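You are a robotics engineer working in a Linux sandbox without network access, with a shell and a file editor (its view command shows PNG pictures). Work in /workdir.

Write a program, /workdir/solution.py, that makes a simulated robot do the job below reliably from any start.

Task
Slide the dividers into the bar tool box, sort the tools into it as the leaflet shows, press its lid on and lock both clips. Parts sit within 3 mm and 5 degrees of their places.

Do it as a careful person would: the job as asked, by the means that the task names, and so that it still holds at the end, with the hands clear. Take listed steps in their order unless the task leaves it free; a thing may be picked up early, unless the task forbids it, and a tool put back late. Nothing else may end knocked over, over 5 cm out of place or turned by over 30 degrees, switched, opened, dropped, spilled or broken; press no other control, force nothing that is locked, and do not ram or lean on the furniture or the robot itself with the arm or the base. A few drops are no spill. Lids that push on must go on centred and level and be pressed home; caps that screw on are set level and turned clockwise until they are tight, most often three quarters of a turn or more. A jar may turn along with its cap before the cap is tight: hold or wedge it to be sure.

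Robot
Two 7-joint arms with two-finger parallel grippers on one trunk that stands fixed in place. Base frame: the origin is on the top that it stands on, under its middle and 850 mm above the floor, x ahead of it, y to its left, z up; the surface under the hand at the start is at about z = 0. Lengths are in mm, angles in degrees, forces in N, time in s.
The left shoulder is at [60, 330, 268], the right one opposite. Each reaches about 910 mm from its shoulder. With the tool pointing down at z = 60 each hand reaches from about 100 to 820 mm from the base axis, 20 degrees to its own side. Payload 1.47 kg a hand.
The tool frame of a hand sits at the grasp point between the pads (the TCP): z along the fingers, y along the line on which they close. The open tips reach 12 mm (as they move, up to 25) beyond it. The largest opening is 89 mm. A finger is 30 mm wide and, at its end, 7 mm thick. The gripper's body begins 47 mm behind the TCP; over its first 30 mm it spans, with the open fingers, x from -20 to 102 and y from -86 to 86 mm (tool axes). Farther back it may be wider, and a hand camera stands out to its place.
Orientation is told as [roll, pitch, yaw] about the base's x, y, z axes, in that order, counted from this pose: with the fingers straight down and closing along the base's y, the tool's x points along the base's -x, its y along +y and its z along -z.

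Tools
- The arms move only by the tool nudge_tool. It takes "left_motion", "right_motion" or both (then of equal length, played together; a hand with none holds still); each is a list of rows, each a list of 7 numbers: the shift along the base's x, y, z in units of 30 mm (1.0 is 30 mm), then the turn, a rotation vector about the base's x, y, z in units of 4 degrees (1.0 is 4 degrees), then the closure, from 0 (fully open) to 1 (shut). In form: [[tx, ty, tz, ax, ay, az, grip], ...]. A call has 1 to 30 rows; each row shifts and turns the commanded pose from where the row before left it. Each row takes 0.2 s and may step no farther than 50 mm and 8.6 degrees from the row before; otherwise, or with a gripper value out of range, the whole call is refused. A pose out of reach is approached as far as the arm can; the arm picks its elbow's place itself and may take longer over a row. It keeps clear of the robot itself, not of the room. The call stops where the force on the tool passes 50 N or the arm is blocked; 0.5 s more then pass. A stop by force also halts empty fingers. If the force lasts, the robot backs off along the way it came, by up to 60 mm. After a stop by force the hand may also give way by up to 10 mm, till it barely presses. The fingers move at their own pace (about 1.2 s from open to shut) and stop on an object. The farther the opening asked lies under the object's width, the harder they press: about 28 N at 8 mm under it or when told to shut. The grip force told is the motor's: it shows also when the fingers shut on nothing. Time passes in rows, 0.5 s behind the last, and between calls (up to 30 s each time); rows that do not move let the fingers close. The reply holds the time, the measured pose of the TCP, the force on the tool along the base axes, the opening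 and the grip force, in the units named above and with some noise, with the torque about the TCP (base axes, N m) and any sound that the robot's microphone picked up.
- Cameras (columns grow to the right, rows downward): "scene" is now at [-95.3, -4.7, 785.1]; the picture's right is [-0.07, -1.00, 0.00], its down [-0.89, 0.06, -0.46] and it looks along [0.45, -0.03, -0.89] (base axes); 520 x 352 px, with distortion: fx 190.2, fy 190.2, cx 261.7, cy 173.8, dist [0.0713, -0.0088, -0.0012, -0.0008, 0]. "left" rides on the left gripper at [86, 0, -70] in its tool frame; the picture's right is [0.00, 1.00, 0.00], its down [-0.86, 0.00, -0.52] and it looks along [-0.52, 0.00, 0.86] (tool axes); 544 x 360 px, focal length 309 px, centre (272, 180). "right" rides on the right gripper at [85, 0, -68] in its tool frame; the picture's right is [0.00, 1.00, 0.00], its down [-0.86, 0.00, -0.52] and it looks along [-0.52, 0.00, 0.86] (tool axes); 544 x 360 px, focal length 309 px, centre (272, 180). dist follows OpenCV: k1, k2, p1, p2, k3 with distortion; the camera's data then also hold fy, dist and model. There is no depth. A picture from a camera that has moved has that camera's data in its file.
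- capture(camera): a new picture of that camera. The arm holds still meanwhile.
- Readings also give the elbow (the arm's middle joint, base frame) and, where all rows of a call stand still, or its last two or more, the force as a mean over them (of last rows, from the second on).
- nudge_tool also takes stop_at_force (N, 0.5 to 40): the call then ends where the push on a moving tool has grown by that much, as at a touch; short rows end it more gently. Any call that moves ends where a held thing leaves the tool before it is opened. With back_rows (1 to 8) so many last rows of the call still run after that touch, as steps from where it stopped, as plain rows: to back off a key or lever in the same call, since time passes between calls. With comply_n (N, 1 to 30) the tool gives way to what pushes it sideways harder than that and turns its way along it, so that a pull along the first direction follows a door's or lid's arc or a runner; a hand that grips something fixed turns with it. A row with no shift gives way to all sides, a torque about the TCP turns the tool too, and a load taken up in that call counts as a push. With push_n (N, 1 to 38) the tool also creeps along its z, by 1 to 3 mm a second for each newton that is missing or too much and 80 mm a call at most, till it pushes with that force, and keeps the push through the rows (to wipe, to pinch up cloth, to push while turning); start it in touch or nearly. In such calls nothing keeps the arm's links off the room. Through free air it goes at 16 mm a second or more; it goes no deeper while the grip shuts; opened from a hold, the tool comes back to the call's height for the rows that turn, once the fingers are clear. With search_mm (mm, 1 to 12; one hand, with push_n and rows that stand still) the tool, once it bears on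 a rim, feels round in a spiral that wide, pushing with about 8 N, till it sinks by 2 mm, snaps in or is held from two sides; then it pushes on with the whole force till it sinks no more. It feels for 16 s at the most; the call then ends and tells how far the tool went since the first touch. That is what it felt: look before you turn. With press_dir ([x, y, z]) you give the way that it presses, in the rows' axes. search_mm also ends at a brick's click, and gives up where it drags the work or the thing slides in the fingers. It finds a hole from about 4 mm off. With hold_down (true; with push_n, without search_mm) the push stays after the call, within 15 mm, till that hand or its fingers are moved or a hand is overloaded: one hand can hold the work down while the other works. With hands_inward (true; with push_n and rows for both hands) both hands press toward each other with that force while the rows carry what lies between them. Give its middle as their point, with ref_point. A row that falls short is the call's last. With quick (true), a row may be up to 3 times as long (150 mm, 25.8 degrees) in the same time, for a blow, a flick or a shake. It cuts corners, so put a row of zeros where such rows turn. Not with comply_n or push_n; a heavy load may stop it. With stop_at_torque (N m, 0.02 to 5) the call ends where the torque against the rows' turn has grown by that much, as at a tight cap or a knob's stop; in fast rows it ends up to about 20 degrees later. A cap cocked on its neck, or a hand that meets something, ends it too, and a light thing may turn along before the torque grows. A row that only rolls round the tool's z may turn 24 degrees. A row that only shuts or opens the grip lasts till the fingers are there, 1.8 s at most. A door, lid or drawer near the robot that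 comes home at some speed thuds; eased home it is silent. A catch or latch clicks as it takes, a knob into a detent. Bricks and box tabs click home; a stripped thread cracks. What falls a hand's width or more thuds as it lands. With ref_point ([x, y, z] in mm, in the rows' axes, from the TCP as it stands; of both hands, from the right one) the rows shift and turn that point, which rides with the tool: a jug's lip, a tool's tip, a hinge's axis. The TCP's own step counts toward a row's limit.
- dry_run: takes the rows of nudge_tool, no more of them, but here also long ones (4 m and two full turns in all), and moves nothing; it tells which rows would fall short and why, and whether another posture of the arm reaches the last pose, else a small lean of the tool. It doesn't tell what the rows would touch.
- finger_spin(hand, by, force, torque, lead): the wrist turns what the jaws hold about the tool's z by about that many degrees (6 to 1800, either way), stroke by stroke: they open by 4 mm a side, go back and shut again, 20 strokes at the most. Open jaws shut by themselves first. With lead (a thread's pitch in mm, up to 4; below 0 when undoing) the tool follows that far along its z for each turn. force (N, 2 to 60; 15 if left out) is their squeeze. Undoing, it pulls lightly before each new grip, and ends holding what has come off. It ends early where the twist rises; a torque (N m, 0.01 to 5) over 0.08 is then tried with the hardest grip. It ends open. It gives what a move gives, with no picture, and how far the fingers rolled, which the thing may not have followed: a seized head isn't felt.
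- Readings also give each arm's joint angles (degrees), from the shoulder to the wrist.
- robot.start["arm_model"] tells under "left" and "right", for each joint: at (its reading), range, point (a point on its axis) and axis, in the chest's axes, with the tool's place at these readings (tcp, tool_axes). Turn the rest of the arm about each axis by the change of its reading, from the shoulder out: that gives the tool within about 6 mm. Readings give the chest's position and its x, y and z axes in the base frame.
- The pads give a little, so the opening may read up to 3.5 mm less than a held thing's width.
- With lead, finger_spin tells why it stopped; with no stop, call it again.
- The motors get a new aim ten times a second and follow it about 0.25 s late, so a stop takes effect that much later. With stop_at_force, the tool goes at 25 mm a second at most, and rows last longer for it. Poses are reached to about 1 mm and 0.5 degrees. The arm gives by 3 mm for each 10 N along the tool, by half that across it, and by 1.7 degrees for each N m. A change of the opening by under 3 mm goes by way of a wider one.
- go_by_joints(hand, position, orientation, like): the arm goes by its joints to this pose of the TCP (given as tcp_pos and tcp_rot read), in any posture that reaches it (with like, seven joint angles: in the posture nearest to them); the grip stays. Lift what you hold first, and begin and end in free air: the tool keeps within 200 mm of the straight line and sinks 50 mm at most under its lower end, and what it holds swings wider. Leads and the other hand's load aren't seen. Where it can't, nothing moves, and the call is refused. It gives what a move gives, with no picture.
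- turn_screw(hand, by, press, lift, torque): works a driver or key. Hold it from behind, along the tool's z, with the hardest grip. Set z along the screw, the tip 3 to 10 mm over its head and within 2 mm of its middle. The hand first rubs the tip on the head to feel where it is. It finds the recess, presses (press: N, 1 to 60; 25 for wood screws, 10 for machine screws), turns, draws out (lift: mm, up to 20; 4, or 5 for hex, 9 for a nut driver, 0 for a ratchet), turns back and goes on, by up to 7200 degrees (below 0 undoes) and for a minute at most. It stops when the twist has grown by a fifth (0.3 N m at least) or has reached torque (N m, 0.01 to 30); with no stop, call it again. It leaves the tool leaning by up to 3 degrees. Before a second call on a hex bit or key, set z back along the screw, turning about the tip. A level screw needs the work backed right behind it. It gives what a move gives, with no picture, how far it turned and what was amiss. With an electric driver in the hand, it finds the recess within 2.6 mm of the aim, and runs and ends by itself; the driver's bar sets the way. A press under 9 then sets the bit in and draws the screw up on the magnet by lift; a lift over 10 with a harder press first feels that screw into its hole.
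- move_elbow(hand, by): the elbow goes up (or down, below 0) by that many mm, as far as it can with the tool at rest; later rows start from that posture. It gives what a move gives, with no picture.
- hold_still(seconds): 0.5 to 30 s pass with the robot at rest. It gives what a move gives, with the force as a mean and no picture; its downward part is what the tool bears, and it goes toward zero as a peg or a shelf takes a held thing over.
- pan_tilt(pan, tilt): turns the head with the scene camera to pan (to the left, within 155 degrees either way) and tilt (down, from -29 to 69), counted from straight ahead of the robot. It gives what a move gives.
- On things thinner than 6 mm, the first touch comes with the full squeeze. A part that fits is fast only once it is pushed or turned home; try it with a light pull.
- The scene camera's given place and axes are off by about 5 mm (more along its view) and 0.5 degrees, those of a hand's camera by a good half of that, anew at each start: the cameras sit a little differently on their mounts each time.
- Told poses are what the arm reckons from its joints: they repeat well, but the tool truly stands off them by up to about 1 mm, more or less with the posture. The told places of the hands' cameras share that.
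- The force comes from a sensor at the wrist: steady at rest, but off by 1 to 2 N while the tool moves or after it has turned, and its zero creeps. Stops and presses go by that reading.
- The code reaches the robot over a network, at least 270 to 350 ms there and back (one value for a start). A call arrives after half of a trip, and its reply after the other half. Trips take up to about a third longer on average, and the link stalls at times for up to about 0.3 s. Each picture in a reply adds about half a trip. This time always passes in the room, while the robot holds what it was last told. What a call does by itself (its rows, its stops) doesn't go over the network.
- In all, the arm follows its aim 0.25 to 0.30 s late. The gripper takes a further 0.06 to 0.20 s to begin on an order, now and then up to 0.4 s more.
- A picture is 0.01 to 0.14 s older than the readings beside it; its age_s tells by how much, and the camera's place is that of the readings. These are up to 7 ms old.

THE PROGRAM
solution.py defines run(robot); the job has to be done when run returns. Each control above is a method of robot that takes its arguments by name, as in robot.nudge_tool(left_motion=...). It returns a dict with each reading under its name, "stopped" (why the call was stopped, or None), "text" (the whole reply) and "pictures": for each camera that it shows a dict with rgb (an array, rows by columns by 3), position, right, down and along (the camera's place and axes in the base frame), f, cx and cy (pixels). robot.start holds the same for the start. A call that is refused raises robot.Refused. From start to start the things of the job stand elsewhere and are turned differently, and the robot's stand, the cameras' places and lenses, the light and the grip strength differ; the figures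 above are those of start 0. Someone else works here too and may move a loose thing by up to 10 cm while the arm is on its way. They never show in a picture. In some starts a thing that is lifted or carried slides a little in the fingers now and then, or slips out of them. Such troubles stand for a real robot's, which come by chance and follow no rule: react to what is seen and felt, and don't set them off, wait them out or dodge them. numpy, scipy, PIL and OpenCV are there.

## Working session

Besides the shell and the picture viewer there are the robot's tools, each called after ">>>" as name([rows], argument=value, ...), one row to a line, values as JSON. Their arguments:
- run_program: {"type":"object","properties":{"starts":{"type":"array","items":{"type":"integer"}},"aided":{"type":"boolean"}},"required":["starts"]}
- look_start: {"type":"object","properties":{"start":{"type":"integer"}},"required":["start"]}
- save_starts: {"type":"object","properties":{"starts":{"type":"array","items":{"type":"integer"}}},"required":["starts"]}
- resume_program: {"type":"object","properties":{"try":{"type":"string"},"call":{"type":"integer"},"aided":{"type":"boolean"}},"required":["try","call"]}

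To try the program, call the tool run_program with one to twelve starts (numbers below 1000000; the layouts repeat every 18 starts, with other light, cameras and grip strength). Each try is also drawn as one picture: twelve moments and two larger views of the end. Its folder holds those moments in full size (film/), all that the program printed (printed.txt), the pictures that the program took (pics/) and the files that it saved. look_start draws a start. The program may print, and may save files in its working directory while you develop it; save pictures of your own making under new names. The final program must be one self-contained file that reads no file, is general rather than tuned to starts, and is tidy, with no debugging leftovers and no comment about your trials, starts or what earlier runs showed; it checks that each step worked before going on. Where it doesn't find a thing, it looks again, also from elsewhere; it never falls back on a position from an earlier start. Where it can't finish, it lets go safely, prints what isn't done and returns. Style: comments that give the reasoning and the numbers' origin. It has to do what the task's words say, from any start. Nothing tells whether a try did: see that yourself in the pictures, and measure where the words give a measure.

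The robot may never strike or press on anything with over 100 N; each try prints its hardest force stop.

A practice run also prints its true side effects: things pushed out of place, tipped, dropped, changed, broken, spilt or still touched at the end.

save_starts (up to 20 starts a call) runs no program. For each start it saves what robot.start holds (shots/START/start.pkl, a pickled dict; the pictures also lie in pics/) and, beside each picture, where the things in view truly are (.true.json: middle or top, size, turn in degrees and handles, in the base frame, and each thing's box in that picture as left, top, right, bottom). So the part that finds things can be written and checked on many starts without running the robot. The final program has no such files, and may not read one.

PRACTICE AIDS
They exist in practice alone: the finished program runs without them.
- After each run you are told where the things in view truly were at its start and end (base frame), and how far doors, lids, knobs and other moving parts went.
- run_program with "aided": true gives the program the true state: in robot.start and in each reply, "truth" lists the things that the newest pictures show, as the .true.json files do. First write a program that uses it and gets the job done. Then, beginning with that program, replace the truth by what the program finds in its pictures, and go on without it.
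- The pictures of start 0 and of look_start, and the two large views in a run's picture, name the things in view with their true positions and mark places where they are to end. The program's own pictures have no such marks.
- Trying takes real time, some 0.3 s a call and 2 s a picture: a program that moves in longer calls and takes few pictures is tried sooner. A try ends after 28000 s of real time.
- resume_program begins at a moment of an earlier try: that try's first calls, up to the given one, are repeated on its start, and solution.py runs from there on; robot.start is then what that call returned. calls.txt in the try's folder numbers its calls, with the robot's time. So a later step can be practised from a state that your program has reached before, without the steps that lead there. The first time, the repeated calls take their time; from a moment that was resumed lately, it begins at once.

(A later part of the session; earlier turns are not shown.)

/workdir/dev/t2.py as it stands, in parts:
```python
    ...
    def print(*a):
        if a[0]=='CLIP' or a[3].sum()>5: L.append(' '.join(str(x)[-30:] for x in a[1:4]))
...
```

```bash
cd /workdir; ls runs; ls runs/017_start1; for i in 1 2 3 4 5 6 7 8 9 10 11 12; do echo == $i; grep -E "TROUBLE|REFUSED|out of reach" runs/017_start$i/log.txt | cut -c1-330; done
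```

```text
002_start0
003_start0
004_start0
005_start10
006_start0
006_start1
006_start11
006_start14
006_start2
006_start9
007_start0
008_start0
009_start0
010_start0
011_start0
012_start0
013_start0
014_start0
015_start0
016_start0
017_start1
017_start10
017_start11
017_start12
017_start2
017_start3
017_start4
017_start5
017_start6
017_start7
017_start8
017_start9
calls.txt
film
film.png
log.txt
pics
printed.txt
shots.pkl
solution.py
truth.pkl
== 1
   REFUSED go_by_joints it found no way there; nothing moved {'hand': 'left', 'position': [171.80636461899013, -152.32913311950261, 169.3], 'orientation': [6.3611093629270335e-15, -0.19999999999998755, 86.3], 'like': [71.91289038953656, 8.547203932251072, 5.257661377768078, 116.60989482998384, -1.021410409549562, 55.074305507108
   REFUSED go_by_joints it found no way there; nothing moved {'hand': 'left', 'position': [171.80636461899013, -152.32913311950261, 169.3], 'orientation': [6.3611093629270335e-15, -0.19999999999998755, 86.3], 'like': [71.91289038953656, 8.547203932251072, 5.257661377768078, 116.60989482998384, -1.021410409549562, 55.074305507108
   REFUSED go_by_joints it found no way there; nothing moved {'hand': 'left', 'position': [171.80636461899013, -152.32913311950261, 169.3], 'orientation': [6.3611093629270335e-15, -0.19999999999998755, 86.3], 'like': [71.91289038953656, 8.547203932251072, 5.257661377768078, 116.60989482998384, -1.021410409549562, 55.074305507108
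   REFUSED go_by_joints it found no way there; nothing moved {'hand': 'left', 'position': [171.80636461899013, -152.32913311950261, 169.3], 'orientation': [6.3611093629270335e-15, -0.19999999999998755, 86.3], 'like': [71.91289038953656, 8.547203932251072, 5.257661377768078, 116.60989482998384, -1.021410409549562, 55.074305507108
   REFUSED go_by_joints it found no way there; nothing moved {'hand': 'left', 'position': [171.80636461899013, -152.32913311950261, 169.3], 'orientation': [6.3611093629270335e-15, -0.19999999999998755, 86.3], 'like': [71.91289038953656, 8.547203932251072, 5.257661377768078, 116.60989482998384, -1.021410409549562, 55.074305507108
TROUBLE sticker roll NoWay('the left arm finds no clear way to [ 172. -152.  169.]')
   REFUSED go_by_joints it found no way there; nothing moved {'hand': 'right', 'position': [103.42070725788253, 200.13352332552722, 176.7229950756921], 'orientation': [-1.2722218725854067e-14, -29.999999999999993, 126.99999999999999], 'like': [90.46123211490138, 4.817937465840555, -10.527237321692036, 127.30702151314605, 42.7123
   REFUSED go_by_joints it found no way there; nothing moved {'hand': 'right', 'position': [103.42070725788253, 200.13352332552722, 176.7229950756921], 'orientation': [-1.2722218725854067e-14, -29.999999999999993, 126.99999999999999], 'like': [90.46123211490138, 4.817937465840555, -10.527237321692036, 127.30702151314605, 42.7123
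   REFUSED go_by_joints it found no way there; nothing moved {'hand': 'right', 'position': [103.42070725788253, 200.13352332552722, 176.7229950756921], 'orientation': [-1.2722218725854067e-14, -29.999999999999993, 126.99999999999999], 'like': [90.46123211490138, 4.817937465840555, -10.527237321692036, 127.30702151314605, 42.7123
   REFUSED go_by_joints it found no way there; nothing moved {'hand': 'right', 'position': [103.42070725788253, 200.13352332552722, 176.7229950756921], 'orientation': [-1.2722218725854067e-14, -29.999999999999993, 126.99999999999999], 'like': [90.46123211490138, 4.817937465840555, -10.527237321692036, 127.30702151314605, 42.7123
   REFUSED go_by_joints it found no way there; nothing moved {'hand': 'right', 'position': [103.42070725788253, 200.13352332552722, 176.7229950756921], 'orientation': [-1.2722218725854067e-14, -29.999999999999993, 126.99999999999999], 'like': [90.46123211490138, 4.817937465840555, -10.527237321692036, 127.30702151314605, 42.7123
TROUBLE small measuring cup1 NoWay('the right arm finds no clear way to [103. 200. 177.]')
TROUBLE clip NoWay('the left arm finds no clear way to [  56. -119.  143.]')
== 2
== 3
TROUBLE small measuring cup1 Trouble('missed small measuring cup1')
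TROUBLE clip NoWay('the left arm finds no clear way to [ 129. -184.  151.]')
== 4
   REFUSED go_by_joints it found no way there; nothing moved {'hand': 'right', 'position': [233.0, 256.0, 178.6912492636982], 'orientation': [0.0, 0.0, -75.00000000000003], 'like': [74.86572207987814, 29.786175757222797, -1.7069818589947419, 84.59993482593349, 0.9308327817418401, 65.62769494180412, -32.0]}
   REFUSED go_by_joints it found no way there; nothing moved {'hand': 'right', 'position': [233.0, 256.0, 178.6912492636982], 'orientation': [0.0, 0.0, -75.00000000000003], 'like': [74.86572207987814, 29.786175757222797, -1.7069818589947419, 84.59993482593349, 0.9308327817418401, 65.62769494180412, -32.0]}
   REFUSED go_by_joints it found no way there; nothing moved {'hand': 'right', 'position': [233.0, 256.0, 178.6912492636982], 'orientation': [0.0, 0.0, -75.00000000000003], 'like': [74.86572207987814, 29.786175757222797, -1.7069818589947419, 84.59993482593349, 0.9308327817418401, 65.62769494180412, -32.0]}
   REFUSED go_by_joints it found no way there; nothing moved {'hand': 'right', 'position': [233.0, 256.0, 178.6912492636982], 'orientation': [0.0, 0.0, -75.00000000000003], 'like': [74.86572207987814, 29.786175757222797, -1.7069818589947419, 84.59993482593349, 0.9308327817418401, 65.62769494180412, -32.0]}
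   REFUSED go_by_joints it found no way there; nothing moved {'hand': 'right', 'position': [233.0, 256.0, 178.6912492636982], 'orientation': [0.0, 0.0, -75.00000000000003], 'like': [74.86572207987814, 29.786175757222797, -1.7069818589947419, 84.59993482593349, 0.9308327817418401, 65.62769494180412, -32.0]}
   REFUSED go_by_joints it found no way there; nothing moved {'hand': 'right', 'position': [233.0, 256.0, 178.6912492636982], 'orientation': [0.0, 0.0, -75.00000000000003], 'like': [74.86572207987814, 29.786175757222797, -1.7069818589947419, 84.59993482593349, 0.9308327817418401, 65.62769494180412, -32.0]}
TROUBLE small measuring cup2 NoWay('the right arm finds no clear way to [233. 256. 179.]')
   REFUSED go_by_joints it found no way there; nothing moved {'hand': 'left', 'position': [212.0, -239.0, 148.39085846830346], 'orientation': [0.0, 0.0, 180.0], 'like': [77.6143398097506, 26.94117395552879, -3.1041327735111324, 94.15135887059424, 1.6410120923527534, 58.951818498718154, 74.0]}
   REFUSED go_by_joints it found no way there; nothing moved {'hand': 'left', 'position': [212.0, -239.0, 148.39085846830346], 'orientation': [0.0, 0.0, 180.0], 'like': [77.6143398097506, 26.94117395552879, -3.1041327735111324, 94.15135887059424, 1.6410120923527534, 58.951818498718154, 74.0]}
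   REFUSED go_by_joints it found no way there; nothing moved {'hand': 'left', 'position': [212.0, -239.0, 148.39085846830346], 'orientation': [0.0, 0.0, 180.0], 'like': [77.6143398097506, 26.94117395552879, -3.1041327735111324, 94.15135887059424, 1.6410120923527534, 58.951818498718154, 74.0]}
   REFUSED go_by_joints it found no way there; nothing moved {'hand': 'left', 'position': [212.0, -239.0, 148.39085846830346], 'orientation': [0.0, 0.0, 180.0], 'like': [77.6143398097506, 26.94117395552879, -3.1041327735111324, 94.15135887059424, 1.6410120923527534, 58.951818498718154, 74.0]}
   REFUSED go_by_joints it found no way there; nothing moved {'hand': 'left', 'position': [212.0, -239.0, 148.39085846830346], 'orientation': [0.0, 0.0, 180.0], 'like': [77.6143398097506, 26.94117395552879, -3.1041327735111324, 94.15135887059424, 1.6410120923527534, 58.951818498718154, 74.0]}
   REFUSED go_by_joints it found no way there; nothing moved {'hand': 'left', 'position': [212.0, -239.0, 148.39085846830346], 'orientation': [0.0, 0.0, 180.0], 'like': [77.6143398097506, 26.94117395552879, -3.1041327735111324, 94.15135887059424, 1.6410120923527534, 58.951818498718154, 74.0]}
TROUBLE white straws NoWay('the left arm finds no clear way to [ 212. -239.  148.]')
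   REFUSED go_by_joints it found no way there; nothing moved {'hand': 'left', 'position': [223.98248161417575, -202.0, 151.98990448796917], 'orientation': [0.0, 20.000000000000004, 180.0], 'like': [82.24432990304528, 18.61922977579958, -3.1646531635015904, 108.23326502814966, -23.9651490121836, 51.84498042740245, 94.0]}
   REFUSED go_by_joints it found no way there; nothing moved {'hand': 'left', 'position': [223.98248161417575, -202.0, 151.98990448796917], 'orientation': [0.0, 20.000000000000004, 180.0], 'like': [82.24432990304528, 18.61922977579958, -3.1646531635015904, 108.23326502814966, -23.9651490121836, 51.84498042740245, 94.0]}
   REFUSED go_by_joints it found no way there; nothing moved {'hand': 'left', 'position': [223.98248161417575, -202.0, 151.98990448796917], 'orientation': [0.0, 20.000000000000004, 180.0], 'like': [82.24432990304528, 18.61922977579958, -3.1646531635015904, 108.23326502814966, -23.9651490121836, 51.84498042740245, 94.0]}
   REFUSED go_by_joints it found no way there; nothing moved {'hand': 'left', 'position': [223.98248161417575, -202.0, 151.98990448796917], 'orientation': [0.0, 20.000000000000004, 180.0], 'like': [82.24432990304528, 18.61922977579958, -3.1646531635015904, 108.23326502814966, -23.9651490121836, 51.84498042740245, 94.0]}
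   REFUSED go_by_joints it found no way there; nothing moved {'hand': 'left', 'position': [223.98248161417575, -202.0, 151.98990448796917], 'orientation': [0.0, 20.000000000000004, 180.0], 'like': [82.24432990304528, 18.61922977579958, -3.1646531635015904, 108.23326502814966, -23.9651490121836, 51.84498042740245, 94.0]}
TROUBLE black straws NoWay('the left arm finds no clear way to [ 224. -202.  152.]')
== 5
TROUBLE spare charger NoWay('no grasp for spare charger')
   REFUSED go_by_joints it found no way there; nothing moved {'hand': 'right', 'position': [255.11511908061578, -359.3962203244073, 148.39085846830346], 'orientation': [0.0, 0.0, 3.0000000000000004], 'like': [-110.14328599729458, -73.28751353777754, 58.98001665077559, 157.5730765924327, -124.58694463761816, -85.55394069338698, -
   REFUSED go_by_joints it found no way there; nothing moved {'hand': 'right', 'position': [255.11511908061578, -359.3962203244073, 148.39085846830346], 'orientation': [0.0, 0.0, 3.0000000000000004], 'like': [-110.14328599729458, -73.28751353777754, 58.98001665077559, 157.5730765924327, -124.58694463761816, -85.55394069338698, -
   REFUSED go_by_joints it found no way there; nothing moved {'hand': 'right', 'position': [255.11511908061578, -359.3962203244073, 148.39085846830346], 'orientation': [0.0, 0.0, 3.0000000000000004], 'like': [-110.14328599729458, -73.28751353777754, 58.98001665077559, 157.5730765924327, -124.58694463761816, -85.55394069338698, -
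TROUBLE black straws NoWay('the right arm finds no clear way to [ 255. -359.  148.]')
== 6
   #172 nudge r  d=[0.4,-0.3,-77.4] t=297.4 [127.0,126.2,165.0] [0.2,-15.0,-125.1] F[0.1,0.4,-0.5] T[-0.08,0.02,0.0] w=72.0/0.1 right hand out of reach, approached as far as the arm can: row 1 (row 1: the arm would meet the other arm; short by 13.0 mm and 0.0 degrees)
   #174 nudge r {'stop_at_force': 4} d=[0.2,-0.1,-106.8] t=298.9 [127.1,126.2,165.1] [0.2,-15.0,-125.1] F[0.0,-0.1,-0.1] T[0.01,0.01,0.0] w=72.0/0.2 right hand out of reach, approached as far as the arm can: row 1 (row 1: the arm would meet the other arm; short by 5.0 mm and 0.0 degrees)
TROUBLE small measuring cup1 Trouble('missed small measuring cup1')
   #177 nudge r  d=[0.0,0.0,226.0] t=303.3 [127.2,126.3,254.2] [0.2,-14.9,-125.1] F[-0.1,0.2,0.1] T[-0.01,-0.02,0.0] w=50.8/0.0 right hand out of reach, approached as far as the arm can: row 4 (row 4: the arm would meet the other arm; short by 25.0 mm and 0.0 degrees)
TROUBLE clip NoWay('clip')
TROUBLE clip NoWay('the right arm finds no clear way to [187.   5. 148.]')
== 7
TROUBLE long divider Trouble('rim')
TROUBLE cross divider0 Trouble('rim')
   REFUSED go_by_joints it found no way there; nothing moved {'hand': 'right', 'position': [101.65507754278869, 148.9519233800147, 178.19065708425637], 'orientation': [0.0, -14.999999999999996, 164.0], 'like': [82.65149789892894, 4.395624157577494, -3.60992604588611, 121.38119056281484, 18.83645352329856, 54.384038110449126, 84.
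   REFUSED go_by_joints it found no way there; nothing moved {'hand': 'right', 'position': [101.65507754278869, 148.9519233800147, 178.19065708425637], 'orientation': [0.0, -14.999999999999996, 164.0], 'like': [82.65149789892894, 4.395624157577494, -3.60992604588611, 121.38119056281484, 18.83645352329856, 54.384038110449126, 84.
   REFUSED go_by_joints it found no way there; nothing moved {'hand': 'right', 'position': [101.65507754278869, 148.9519233800147, 178.19065708425637], 'orientation': [0.0, -14.999999999999996, 164.0], 'like': [82.65149789892894, 4.395624157577494, -3.60992604588611, 121.38119056281484, 18.83645352329856, 54.384038110449126, 84.
   REFUSED go_by_joints it found no way there; nothing moved {'hand': 'right', 'position': [101.65507754278869, 148.9519233800147, 178.19065708425637], 'orientation': [0.0, -14.999999999999996, 164.0], 'like': [82.65149789892894, 4.395624157577494, -3.60992604588611, 121.38119056281484, 18.83645352329856, 54.384038110449126, 84.
   REFUSED go_by_joints it found no way there; nothing moved {'hand': 'right', 'position': [101.65507754278869, 148.9519233800147, 178.19065708425637], 'orientation': [0.0, -14.999999999999996, 164.0], 'like': [82.65149789892894, 4.395624157577494, -3.60992604588611, 121.38119056281484, 18.83645352329856, 54.384038110449126, 84.
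   REFUSED go_by_joints it found no way there; nothing moved {'hand': 'right', 'position': [101.65507754278869, 148.9519233800147, 178.19065708425637], 'orientation': [0.0, -14.999999999999996, 164.0], 'like': [82.65149789892894, 4.395624157577494, -3.60992604588611, 121.38119056281484, 18.83645352329856, 54.384038110449126, 84.
TROUBLE small measuring cup2 NoWay('the right arm finds no clear way to [102. 149. 178.]')
TROUBLE clip NoWay('the left arm finds no clear way to [  92. -135.  143.]')
== 8
   REFUSED go_by_joints it found no way there; nothing moved {'hand': 'right', 'position': [184.83862178948604, 266.55311112101765, 275.5999999999999], 'orientation': [-69.46098310898809, 41.17146465259241, -168.18561089747544], 'like': [76.48927725068987, 16.60107112264568, -8.657504976607946, 135.12142688838762, -26.4196956376
TROUBLE sticker roll Trouble('the left arm was stopped: stopped (left hand): the held thing left the tool; the commanded pose is now the measured one')
   REFUSED go_by_joints it found no way there; nothing moved {'hand': 'right', 'position': [230.0, 243.0, 178.6912492636982], 'orientation': [0.0, 0.0, -89.0], 'like': [74.69479733652211, 26.97021258462503, -1.5250820567256942, 88.91800369642881, 0.7686847470030982, 64.12201294618646, -18.0]}
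   REFUSED go_by_joints it found no way there; nothing moved {'hand': 'right', 'position': [230.0, 243.0, 178.6912492636982], 'orientation': [0.0, 0.0, -89.0], 'like': [74.69479733652211, 26.97021258462503, -1.5250820567256942, 88.91800369642881, 0.7686847470030982, 64.12201294618646, -18.0]}
   REFUSED go_by_joints it found no way there; nothing moved {'hand': 'right', 'position': [230.0, 243.0, 178.6912492636982], 'orientation': [0.0, 0.0, -89.0], 'like': [74.69479733652211, 26.97021258462503, -1.5250820567256942, 88.91800369642881, 0.7686847470030982, 64.12201294618646, -18.0]}
   REFUSED go_by_joints it found no way there; nothing moved {'hand': 'right', 'position': [230.0, 243.0, 178.6912492636982], 'orientation': [0.0, 0.0, -89.0], 'like': [74.69479733652211, 26.97021258462503, -1.5250820567256942, 88.91800369642881, 0.7686847470030982, 64.12201294618646, -18.0]}
   REFUSED go_by_joints it found no way there; nothing moved {'hand': 'right', 'position': [230.0, 243.0, 178.6912492636982], 'orientation': [0.0, 0.0, -89.0], 'like': [74.69479733652211, 26.97021258462503, -1.5250820567256942, 88.91800369642881, 0.7686847470030982, 64.12201294618646, -18.0]}
TROUBLE small measuring cup2 NoWay('the right arm finds no clear way to [230. 243. 179.]')
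   REFUSED go_by_joints it found no way there; nothing moved {'hand': 'left', 'position': [450.886533825884, 62.123128454885475, 277.89999999999986], 'orientation': [-20.293499183689473, 17.39261611039835, 108.29844675598291], 'like': [36.63248294364254, -17.613246884168245, -0.0747016724008434, 136.1053777689032, -11.8955872143
   REFUSED go_by_joints it found no way there; nothing moved {'hand': 'left', 'position': [178.5195091906969, -20.76870680338599, 180.9428964889487], 'orientation': [0.4083705507127142, -17.899597565326182, 55.84284745028976], 'like': [69.7940019596074, -5.964824535560805, 8.563928623271194, 130.50598466840864, -12.4380435030477
   REFUSED go_by_joints it found no way there; nothing moved {'hand': 'left', 'position': [178.5195091906969, -20.76870680338599, 180.9428964889487], 'orientation': [0.4083705507127142, -17.899597565326182, 55.84284745028976], 'like': [69.7940019596074, -5.964824535560805, 8.563928623271194, 130.50598466840864, -12.4380435030477
   REFUSED go_by_joints it found no way there; nothing moved {'hand': 'left', 'position': [473.9802214134919, 81.01960339973243, 338.4999999999999], 'orientation': [-26.697409802304723, 18.285546853902222, 111.20777547585038], 'like': [40.71719820520415, -20.141463488558067, -4.848172637292326, 130.19781984916474, -21.9334668904
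TROUBLE clip NoWay('clip')
== 9
TROUBLE sticker roll NoWay('no grasp for sticker roll')
TROUBLE clip NoWay('clip')
TROUBLE clip NoWay('the left arm finds no clear way to [ 207. -118.  147.]')
== 10
TROUBLE small measuring cup1 NoWay('the left arm finds no clear way to [ -1. 146. 177.]')
   REFUSED go_by_joints it found no way there; nothing moved {'hand': 'left', 'position': [214.50510895057369, -191.2370570690298, 181.10248697110177], 'orientation': [-0.0804751427072487, -17.89780900006835, 79.63331981751475], 'like': [76.64170388769503, 30.201101825066583, -0.010513657959787584, 81.90260924883673, -7.20935566
   REFUSED go_by_joints it found no way there; nothing moved {'hand': 'left', 'position': [214.50510895057369, -191.2370570690298, 181.10248697110177], 'orientation': [-0.0804751427072487, -17.89780900006835, 79.63331981751475], 'like': [76.64170388769503, 30.201101825066583, -0.010513657959787584, 81.90260924883673, -7.20935566
   REFUSED go_by_joints it found no way there; nothing moved {'hand': 'left', 'position': [214.50510895057369, -191.2370570690298, 181.10248697110177], 'orientation': [-0.0804751427072487, -17.89780900006835, 79.63331981751475], 'like': [76.64170388769503, 30.201101825066583, -0.010513657959787584, 81.90260924883673, -7.20935566
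   REFUSED go_by_joints it found no way there; nothing moved {'hand': 'left', 'position': [214.50510895057369, -191.2370570690298, 181.10248697110177], 'orientation': [-0.0804751427072487, -17.89780900006835, 79.63331981751475], 'like': [76.64170388769503, 30.201101825066583, -0.010513657959787584, 81.90260924883673, -7.20935566
   REFUSED go_by_joints it found no way there; nothing moved {'hand': 'left', 'position': [214.50510895057369, -191.2370570690298, 181.10248697110177], 'orientation': [-0.0804751427072487, -17.89780900006835, 79.63331981751475], 'like': [76.64170388769503, 30.201101825066583, -0.010513657959787584, 81.90260924883673, -7.20935566
   REFUSED go_by_joints it found no way there; nothing moved {'hand': 'left', 'position': [214.50510895057369, -191.2370570690298, 181.10248697110177], 'orientation': [-0.0804751427072487, -17.89780900006835, 79.63331981751475], 'like': [76.64170388769503, 30.201101825066583, -0.010513657959787584, 81.90260924883673, -7.20935566
TROUBLE cased whisk NoWay('the left arm finds no clear way to [ 215. -191.  181.]')
   #258 nudge l {'stop_at_force': 4} d=[-0.6,0.5,-42.3] t=446.3 [212.5,-356.6,76.9] [0.1,0.0,179.9] F[-0.1,0.1,0.0] T[-0.02,-0.01,0.0] w=26.5/0.1 left hand out of reach, approached as far as the arm can: row 1 (row 1: the arm would meet the other arm; short by 5.0 mm and 0.0 degrees)
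TROUBLE black straws Trouble('missed black straws')
   #261 nudge l  d=[0.0,0.0,185.9] t=451.2 [211.7,-354.9,191.4] [0.1,0.1,179.9] F[0.5,-0.2,-0.4] T[0.04,0.09,0.0] w=6.1/0.0 left hand out of reach, approached as far as the arm can: row 5 (row 5: the arm is stretched; short by 18.0 mm and 0.0 degrees)
TROUBLE clip NoWay('clip')
== 11
   REFUSED go_by_joints it found no way there; nothing moved {'hand': 'right', 'position': [214.0, 254.0, 179.88339228951986], 'orientation': [0.0, 0.0, -179.0], 'like': [75.78212718444014, 28.19372482115573, -0.7096586000557482, 86.85285820634937, 0.3700685207315613, 64.95570536275241, 74.0]}
   REFUSED go_by_joints it found no way there; nothing moved {'hand': 'right', 'position': [214.0, 254.0, 179.88339228951986], 'orientation': [0.0, 0.0, -179.0], 'like': [75.78212718444014, 28.19372482115573, -0.7096586000557482, 86.85285820634937, 0.3700685207315613, 64.95570536275241, 74.0]}
   REFUSED go_by_joints it found no way there; nothing moved {'hand': 'right', 'position': [214.0, 254.0, 179.88339228951986], 'orientation': [0.0, 0.0, -179.0], 'like': [75.78212718444014, 28.19372482115573, -0.7096586000557482, 86.85285820634937, 0.3700685207315613, 64.95570536275241, 74.0]}
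   REFUSED go_by_joints it found no way there; nothing moved {'hand': 'right', 'position': [214.0, 254.0, 179.88339228951986], 'orientation': [0.0, 0.0, -179.0], 'like': [75.78212718444014, 28.19372482115573, -0.7096586000557482, 86.85285820634937, 0.3700685207315613, 64.95570536275241, 74.0]}
   REFUSED go_by_joints it found no way there; nothing moved {'hand': 'right', 'position': [214.0, 254.0, 179.88339228951986], 'orientation': [0.0, 0.0, -179.0], 'like': [75.78212718444014, 28.19372482115573, -0.7096586000557482, 86.85285820634937, 0.3700685207315613, 64.95570536275241, 74.0]}
TROUBLE short divider NoWay('the right arm finds no clear way to [214. 254. 180.]')
   REFUSED go_by_joints it found no way there; nothing moved {'hand': 'right', 'position': [125.85711997256284, 192.69429647948863, 169.39771476030785], 'orientation': [0.0, 0.0, -130.0], 'like': [86.51165217618771, 14.04877180883784, -3.9940054143877064, 109.30118711022048, 1.1592959022297507, 56.688197616687546, 32.0]}
   REFUSED go_by_joints it found no way there; nothing moved {'hand': 'right', 'position': [125.85711997256284, 192.69429647948863, 169.39771476030785], 'orientation': [0.0, 0.0, -130.0], 'like': [86.51165217618771, 14.04877180883784, -3.9940054143877064, 109.30118711022048, 1.1592959022297507, 56.688197616687546, 32.0]}
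   REFUSED go_by_joints it found no way there; nothing moved {'hand': 'right', 'position': [125.85711997256284, 192.69429647948863, 169.39771476030785], 'orientation': [0.0, 0.0, -130.0], 'like': [86.51165217618771, 14.04877180883784, -3.9940054143877064, 109.30118711022048, 1.1592959022297507, 56.688197616687546, 32.0]}
   REFUSED go_by_joints it found no way there; nothing moved {'hand': 'right', 'position': [125.85711997256284, 192.69429647948863, 169.39771476030785], 'orientation': [0.0, 0.0, -130.0], 'like': [86.51165217618771, 14.04877180883784, -3.9940054143877064, 109.30118711022048, 1.1592959022297507, 56.688197616687546, 32.0]}
   REFUSED go_by_joints it found no way there; nothing moved {'hand': 'right', 'position': [125.85711997256284, 192.69429647948863, 169.39771476030785], 'orientation': [0.0, 0.0, -130.0], 'like': [86.51165217618771, 14.04877180883784, -3.9940054143877064, 109.30118711022048, 1.1592959022297507, 56.688197616687546, 32.0]}
TROUBLE sticker roll NoWay('the right arm finds no clear way to [126. 193. 169.]')
TROUBLE lid Lost('lid')
== 12
```

View /workdir/start0/pics/000_scene.png

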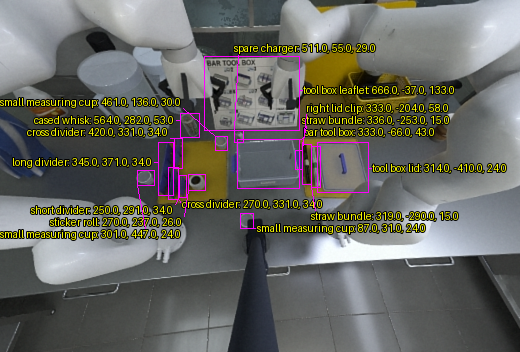

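```bash
cd /workdir; sed -n 1,200p runs/016_start0/log.txt | cut -c1-200 | grep -vE "captu" | sed -n 8,48p; echo; head -42 runs/017_start7/log.txt | grep -v captu | cut -c1-210 | sed -n 4,32p
```

```text
   #7 nudge r  d=[0.0,0.0,-6.0] t=504.9 [331.1,-94.0,124.1] [-0.1,-0.2,89.0] F[-2.6,-2.0,11.9] T[-0.17,0.12,0.05] w=14.1/28.2
   #8 hold_ r {'seconds': 0.5} t=506.3 [331.2,-94.0,124.1] [-0.1,-0.2,88.9] F[-2.8,-2.2,12.1] T[-0.2,0.09,-0.13] w=14.1/28.0
plan [1.5]
   #9 go_by l  t=509.2 [334.7,131.5,240.6] [-0.2,40.0,89.2] F[0.1,-0.3,-0.2] T[0.03,0.01,-0.04] w=44.1/0.0 q[34,-38,-17,156,35,52,-92]
   #10 nudge l  d=[0.0,0.0,-193.4] t=511.5 [335.9,131.2,47.5] [0.0,40.0,89.1] F[0.5,-0.2,-0.1] T[0.03,0.04,-0.07] w=44.1/0.1
   #11 nudge l  d=[-1.9,-28.4,-0.9] t=513.5 [332.5,102.8,46.9] [0.0,39.9,89.0] F[0.2,0.1,-0.1] T[-0.01,0.01,-0.05] w=44.1/0.0
   #13 nudge l {'stop_at_force': 20} d=[1.4,-0.6,10.9] t=516.2 [334.0,103.4,57.3] [0.0,39.9,89.1] F[0.0,1.0,-0.5] T[0.05,0.0,-0.02] w=44.1/0.1
   #14 hold_ l {'seconds': 0.5} t=517.6 [334.0,103.4,57.3] [0.0,39.9,89.1] F[0.4,1.9,-1.1] T[0.02,0.0,-0.02] w=44.1/0.2
[146  48] R [-2.2 -2.2 12. ] [331.5 -93.7 124.1]
TRUTH box ([331.0, -70.0, 43.0], -91.0) [('left lid clip', [-139.0, 1.0, 58.0], None, None, 147.9), ('right lid clip', [138.0, 0.0, 58.0], None, None, 150.0)]
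   #17 nudge l {'stop_at_force': 20} d=[0.0,2.5,9.4] t=520.6 [333.9,107.1,65.5] [0.0,39.6,89.1] F[1.1,5.8,-3.7] T[0.15,0.01,-0.09] w=44.1/0.1
   #18 hold_ l {'seconds': 0.5} t=522.0 [333.9,107.2,65.9] [0.0,39.6,89.2] F[1.1,5.4,-3.5] T[0.15,-0.02,-0.05] w=44.1/0.1
[149.  57.] R [-2.2 -2.6 12.2] [331.6 -93.8 124.1]
TRUTH box ([331.0, -70.0, 43.0], -91.0) [('left lid clip', [-143.0, 1.0, 62.0], None, None, 127.6), ('right lid clip', [138.0, 0.0, 58.0], None, None, 150.0)]
   #21 nudge l {'stop_at_force': 20} d=[0.1,3.2,6.9] t=524.9 [333.8,110.3,72.5] [0.0,39.7,89.2] F[0.8,5.3,-1.9] T[0.11,-0.01,0.0] w=44.1/0.0
   #22 hold_ l {'seconds': 0.5} t=526.3 [333.8,110.3,72.5] [0.0,39.7,89.2] F[0.8,5.1,-1.9] T[0.12,0.01,-0.01] w=44.1/0.0
[152.  64.] R [-2.2 -3.  12.2] [331.6 -94.  124. ]
TRUTH box ([331.0, -70.0, 43.0], -91.0) [('left lid clip', [-144.0, 0.0, 66.0], None, None, 109.9), ('right lid clip', [138.0, 0.0, 58.0], None, None, 150.0)]
   #25 nudge l {'stop_at_force': 20} d=[0.0,0.7,7.6] t=529.1 [333.9,110.8,81.8] [0.0,39.8,89.2] F[-0.3,5.9,0.4] T[0.01,0.03,0.0] w=44.1/0.0
   #26 hold_ l {'seconds': 0.5} t=530.4 [333.9,110.8,81.8] [0.0,39.9,89.2] F[-0.1,5.8,0.4] T[0.01,0.05,-0.01] w=44.1/0.1
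[152.  72.] R [-1.8 -3.2 12.3] [331.4 -94.1 124.2]
TRUTH box ([331.0, -70.0, 43.0], -91.0) [('left lid clip', [-145.0, 0.0, 72.0], None, None, 87.1), ('right lid clip', [138.0, 0.0, 58.0], None, None, 150.0)]
   #29 nudge l {'stop_at_force': 20} d=[-0.0,-2.0,7.4] t=533.2 [334.3,108.4,89.6] [0.0,40.0,89.1] F[-1.2,4.7,2.2] T[-0.03,0.04,0.03] w=44.1/0.1
   #30 hold_ l {'seconds': 0.5} t=534.6 [334.3,108.4,89.6] [0.0,40.0,89.1] F[-1.1,4.6,2.2] T[-0.04,0.04,0.02] w=44.1/0.7
[150.  79.] R [-1.4 -3.5 11.9] [331.5 -94.2 124.2]
TRUTH box ([332.0, -70.0, 43.0], -91.0) [('left lid clip', [-143.0, -0.0, 77.0], None, None, 67.6), ('right lid clip', [139.0, -1.0, 58.0], None, None, 150.0)]
   #33 nudge l {'stop_at_force': 20} d=[-0.1,-4.4,6.3] t=537.5 [334.2,103.4,96.5] [-0.1,40.1,89.0] F[-1.2,3.3,3.2] T[-0.08,0.05,0.01] w=44.1/0.3
   #34 hold_ l {'seconds': 0.5} t=538.8 [334.3,103.3,96.5] [-0.1,40.1,89.0] F[-1.2,3.2,3.2] T[-0.07,0.04,-0.01] w=44.5/0.3
[146.  86.] R [-1.2 -3.3 12.1] [331.7 -94.2 124.2]
TRUTH box ([332.0, -70.0, 43.0], -91.0) [('left lid clip', [-140.0, -0.0, 81.0], None, None, 46.4), ('right lid clip', [139.0, -1.0, 58.0], None, None, 150.0)]
   #37 nudge l {'stop_at_force': 20} d=[-0.1,-6.3,4.4] t=541.6 [334.6,97.0,101.2] [0.0,40.2,89.0] F[-1.4,2.9,4.4] T[-0.07,0.06,-0.01] w=44.5/0.7
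   #38 hold_ l {'seconds': 0.5} t=543.0 [334.7,96.9,101.2] [0.0,40.2,89.0] F[-1.5,2.9,4.2] T[-0.08,0.03,-0.01] w=44.5/0.2
[140.  90.] R [-1.2 -3.6 12. ] [331.8 -94.2 124.2]
TRUTH box ([332.0, -70.0, 43.0], -91.0) [('left lid clip', [-136.0, -0.0, 84.0], None, None, 27.5), ('right lid clip', [139.0, -1.0, 58.0], None, None, 150.0)]
   #41 nudge l {'stop_at_force': 20} d=[-0.1,-5.5,1.7] t=545.6 [334.7,92.9,103.2] [0.1,40.2,89.0] F[-2.6,6.0,5.9] T[-0.06,0.06,-0.05] w=44.8/1.6
   #42 hold_ l {'seconds': 0.5} t=547.0 [334.8,92.8,103.3] [0.1,40.2,89.0] F[-2.5,5.7,5.8] T[-0.05,0.06,-0.06] w=44.8/2.3
[134.  92.] R [-0.8 -3.2 11.8] [331.9 -94.2 124.2]
TRUTH box ([332.0, -70.0, 43.0], -91.0) [('left lid clip', [-133.0, -0.0, 85.0], None, None, 16.7), ('right lid clip', [139.0, -1.0, 58.0], None, None, 150.0)]
   #45 nudge l {'stop_at_force': 20} d=[-0.1,-3.3,-1.7] t=549.4 [335.1,89.9,103.9] [0.1,40.4,89.0] F[-2.7,7.8,9.7] T[-0.14,0.13,-0.14] w=45.2/3.1
   #46 hold_ l {'seconds': 0.5} t=550.8 [334.4,88.2,100.4] [-0.3,40.0,88.7] F[-0.5,4.6,2.9] T[0.02,-0.07,0.1] w=44.1/0.1 heard: click
[131  90] R [ 0.4 -2.8  9.9] [331.9 -94.3 124.2]

   #4 nudge l  d=[0.0,0.0,0.0] t=9.3 [230.6,533.0,408.7] [0.1,0.0,-130.1] F[-0.4,-0.1,0.1] T[0.03,-0.06,0.01] w=88.8/0.0
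   #5 go_by l  t=11.8 [445.4,243.5,315.6] [9.8,17.5,154.0] F[-0.8,0.1,0.2] T[0.01,-0.1,0.03] w=88.8/0.1 q[11,-27,-5,133,14,62,-27]
   #6 go_by l  t=14.0 [259.4,-80.6,215.6] [-0.1,31.2,89.2] F[-0.7,-0.3,0.3] T[0.08,-0.09,0.05] w=88.8/0.0 q[72,-17,-11,146,29,25,-53]
RESULT [('left lid clip', [-139.0, -0.0, 58.0], None, 149.6), ('right lid clip', [139.0, 0.0, 58.0], None, 149.6)]
CHOOSE long divider left [0.  3.3 0.1] [ -8. -34.  -0. 156.  -0.  58.  -8.]
   #8 go_by l  t=17.4 [344.8,372.0,180.2] [0.3,0.3,-179.9] F[-0.9,-0.6,0.3] T[0.12,-0.14,0.02] w=88.8/0.1 q[-8,-34,-1,156,0,58,-8]
   #10 nudge l  d=[0.2,-1.0,-71.8] t=19.9 [345.5,370.4,108.2] [-0.3,-0.5,-180.0] F[-0.6,-0.2,0.3] T[0.04,-0.09,0.0] w=18.5/0.1
   #12 nudge l {'stop_at_force': 4} d=[-0.5,0.6,-41.8] t=23.1 [343.9,371.1,66.8] [0.1,0.4,-180.0] F[-0.1,-0.1,0.2] T[0.03,-0.02,0.0] w=18.5/0.1
   #13 nudge l  d=[0.0,0.0,0.0] t=24.8 [343.9,371.1,66.8] [0.1,0.4,-180.0] F[0.0,0.1,0.2] T[0.0,-0.01,0.0] w=3.0/25.1
   #15 nudge l  d=[0.0,0.0,14.0] t=26.9 [343.9,371.2,81.1] [0.1,0.4,-180.0] F[-0.1,-0.1,-0.5] T[0.02,-0.02,0.0] w=3.0/24.5 INHAND[0,0,0] tilt 0/0
   #16 nudge l  d=[0.0,0.0,100.5] t=28.6 [343.4,370.8,181.1] [0.1,0.3,-180.0] F[0.1,-0.2,-0.3] T[0.04,0.01,0.0] w=3.0/24.6 INHAND[1,0,0] tilt 0/0
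   #18 go_by l  t=32.4 [257.9,-158.7,180.9] [0.4,0.3,178.9] F[-0.2,0.1,-0.5] T[0.0,-0.03,0.0] w=3.0/24.6 q[63,13,6,109,-2,58,68] INHAND[0,0,0] tilt 0/0
   #20 nudge l  d=[-0.4,-0.7,-18.4] t=34.8 [256.5,-160.5,161.8] [0.0,-2.5,178.9] F[-0.2,-0.1,-0.5] T[0.02,-0.03,0.0] w=3.0/25.1 INHAND[0,1,0] tilt 3/3
   #21 nudge l {'stop_at_force': 3} d=[1.0,1.1,-16.3] t=36.8 [257.0,-159.3,147.0] [-0.1,-2.6,178.9] F[0.1,-0.1,-0.4] T[0.02,0.01,0.01] w=3.0/24.9 INHAND[1,0,7] tilt 3/3 stopped in row 4 (left hand): FORCE
TROUBLE long divider Trouble('rim')
   #22 nudge l  d=[0.0,0.0,0.0] t=38.4 [257.1,-159.5,147.2] [0.0,-2.5,178.9] F[-0.1,-0.2,0.2] T[0.03,-0.01,0.0] w=8.1/0.0
   #23 nudge l  d=[0.0,0.0,73.0] t=40.1 [257.0,-159.3,220.4] [0.0,-2.5,178.9] F[-0.3,-0.3,0.1] T[0.03,-0.05,-0.01] w=8.1/0.0
   #25 go_by l  t=42.9 [464.2,264.7,342.6] [-0.6,-0.4,-155.5] F[-0.3,0.1,0.0] T[-0.01,-0.05,0.0] w=8.1/0.2 q[6,-13,3,112,0,82,33]
   #26 go_by l  t=45.8 [231.3,533.1,408.4] [0.0,0.0,-130.0] F[-0.2,-0.2,0.0] T[0.04,-0.03,0.0] w=8.1/0.1 q[-49,-38,-1,120,0,98,1]
NOW [([251.0, -159.0, 72.0], -1.0, 21)]
CHOOSE cross divider0 left [0. 0. 0.] [  0. -23.  -0. 147.  -0.  55.  -0.]
   #28 nudge l  d=[0.0,0.0,0.0] t=48.2 [231.2,533.1,408.4] [0.0,0.0,-130.0] F[-0.1,-0.3,0.2] T[0.04,-0.02,0.0] w=70.3/0.0
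   #29 go_by l  t=51.0 [396.9,331.8,179.9] [0.1,-0.1,180.0] F[-0.1,-0.1,-0.1] T[0.02,-0.01,0.0] w=70.3/0.2 q[0,-23,0,147,0,55,0]
   #31 nudge l  d=[0.1,-0.8,-71.5] t=53.5 [396.4,330.4,108.7] [0.1,0.1,180.0] F[-0.3,-0.1,0.0] T[0.01,-0.04,0.0] w=17.8/0.1
   #33 nudge l {'stop_at_force': 4} d=[0.6,0.6,-42.3] t=56.8 [397.6,331.3,65.9] [0.1,0.1,180.0] F[0.1,0.0,0.0] T[0.01,0.02,0.0] w=17.8/0.1
   #34 nudge l  d=[0.0,0.0,0.0] t=58.4 [397.7,331.2,66.0] [-0.1,0.1,-180.0] F[0.0,-0.6,0.1] T[-0.04,-0.01,-0.01] w=3.0/24.5
   #36 nudge l  d=[0.0,0.0,14.0] t=60.5 [397.4,331.2,80.6] [-0.2,0.2,-179.9] F[-0.2,0.4,-0.3] T[-0.06,-0.02,0.0] w=3.0/24.6 INHAND[0,0,1] tilt 0/0
```

```bash
cd /workdir/dev; cat > lib.py <<'EOF'
import pickle, cv2, numpy as np, glob, json, sys, time
np.set_printoptions(precision=2, suppress=True, linewidth=200)
def load(run, start):
    S = pickle.load(open(f'/workdir/runs/{run:03d}_start{start}/shots.pkl', 'rb'))
    return S
def rgb(s): return s['rgb'] if 'rgb' in s else cv2.imdecode(s['png'], 1)
def mont(ims, cols, out='/tmp/m.png', scale=1, labels=None):
    ims = [cv2.resize(np.ascontiguousarray(i if i.ndim == 3 else np.dstack([i] * 3)).astype(np.uint8), None, fx=scale, fy=scale, interpolation=cv2.INTER_AREA if scale < 1 else cv2.INTER_CUBIC) for i in ims]
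    h = max(i.shape[0] for i in ims); w = max(i.shape[1] for i in ims); rows = -(-len(ims) // cols)
    M = np.zeros((rows * h, cols * w, 3), np.uint8)
    for k, i in enumerate(ims):
        if labels: cv2.putText(i, str(labels[k]), (3, 13), 0, .45, (255, 40, 40), 1, cv2.LINE_AA)
        M[k // cols * h:k // cols * h + i.shape[0], k % cols * w:k % cols * w + i.shape[1]] = i
    cv2.imwrite(out, M[..., ::-1])
EOF
python -c "
from lib import *
S=load(17,2); print(len(S)); print([(i,s['tag'],s['thing']) for i,s in enumerate(S) if s['tag']=='see'][::2])
I=[s for s in S if s['tag']=='see'][::2]
I=[I[k] for k in (0,1,4,5,6,9,10,12)]+[[s for s in S if s['tag']=='inspect'][k] for k in (0,4,12,13)]
mont([rgb(s) for s in I],3,labels=[s['thing'] for s in I])
print(S[0]['truth'][:4])
T=pickle.load(open('truth18.pkl','rb'))
for k in range(18):
    t=T[k]
    t=list(t.values()) if isinstance(t,dict) else t
    print(k,[(x['name'][-7:],[int(v) for v in x['centre'][:2]],int(x.get('yaw',0))) for x in t if x['name'] in('bar tool box','tool box leaflet')])
"
```

```text
98
[(1, 'see', 'long divider'), (8, 'see', 'cross divider0'), (15, 'see', 'cross divider1'), (22, 'see', 'short divider'), (29, 'see', 'spare charger'), (36, 'see', 'sticker roll'), (43, 'see', 'small measuring cup0'), (50, 'see', 'small measuring cup1'), (57, 'see', 'small measuring cup2'), (64, 'see', 'cased whisk'), (71, 'see', 'white straws'), (78, 'see', 'black straws'), (85, 'see', 'lid')]
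[{'name': 'bar tool box', 'centre': [310.0, -167.0, 43.0], 'size': [266.0, 195.0, 86.0], 'yaw': -84.0, 'tilt': 0, 'foot_top_z': [0.0, 86.0]}, {'name': 'long divider', 'centre': [357.0, 286.0, 34.0], 'size': [238.0, 13.0, 55.0], 'yaw': 1.0, 'tilt': 0, 'foot_top_z': [6.0, 61.0]}, {'name': 'cross divider', 'centre': [432.0, 247.0, 34.0], 'size': [128.0, 13.0, 55.0], 'yaw': 1.0, 'tilt': 0, 'foot_top_z': [6.0, 61.0]}, {'name': 'cross divider', 'centre': [282.0, 245.0, 34.0], 'size': [128.0, 13.0, 55.0], 'yaw': 1.0, 'tilt': 0, 'foot_top_z': [6.0, 61.0]}]
0 [('ool box', [333, -66], -90), ('leaflet', [666, -37], -91)]
1 [('ool box', [243, -99], -4), ('leaflet', [624, 7], -93)]
2 [('ool box', [310, -167], -84), ('leaflet', [681, -99], -92)]
3 [('ool box', [309, -175], -176)]
4 [('ool box', [317, -15], 91)]
5 [('ool box', [358, -161], -95)]
6 [('ool box', [356, -80], -15)]
7 [('ool box', [259, -118], 179)]
8 [('ool box', [246, -59], 146)]
9 [('ool box', [379, -60], 18)]
10 [('ool box', [289, -200], 170)]
11 [('ool box', [217, -91], -96), ('leaflet', [591, -80], -93)]
12 [('ool box', [394, -154], -80), ('leaflet', [634, -166], -90)]
13 [('ool box', [318, -60], -89)]
14 [('ool box', [203, -126], -177), ('leaflet', [596, -122], -90)]
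15 [('ool box', [333, -34], -86)]
16 [('ool box', [232, -72], 6)]
17 [('ool box', [346, -156], -93)]
```

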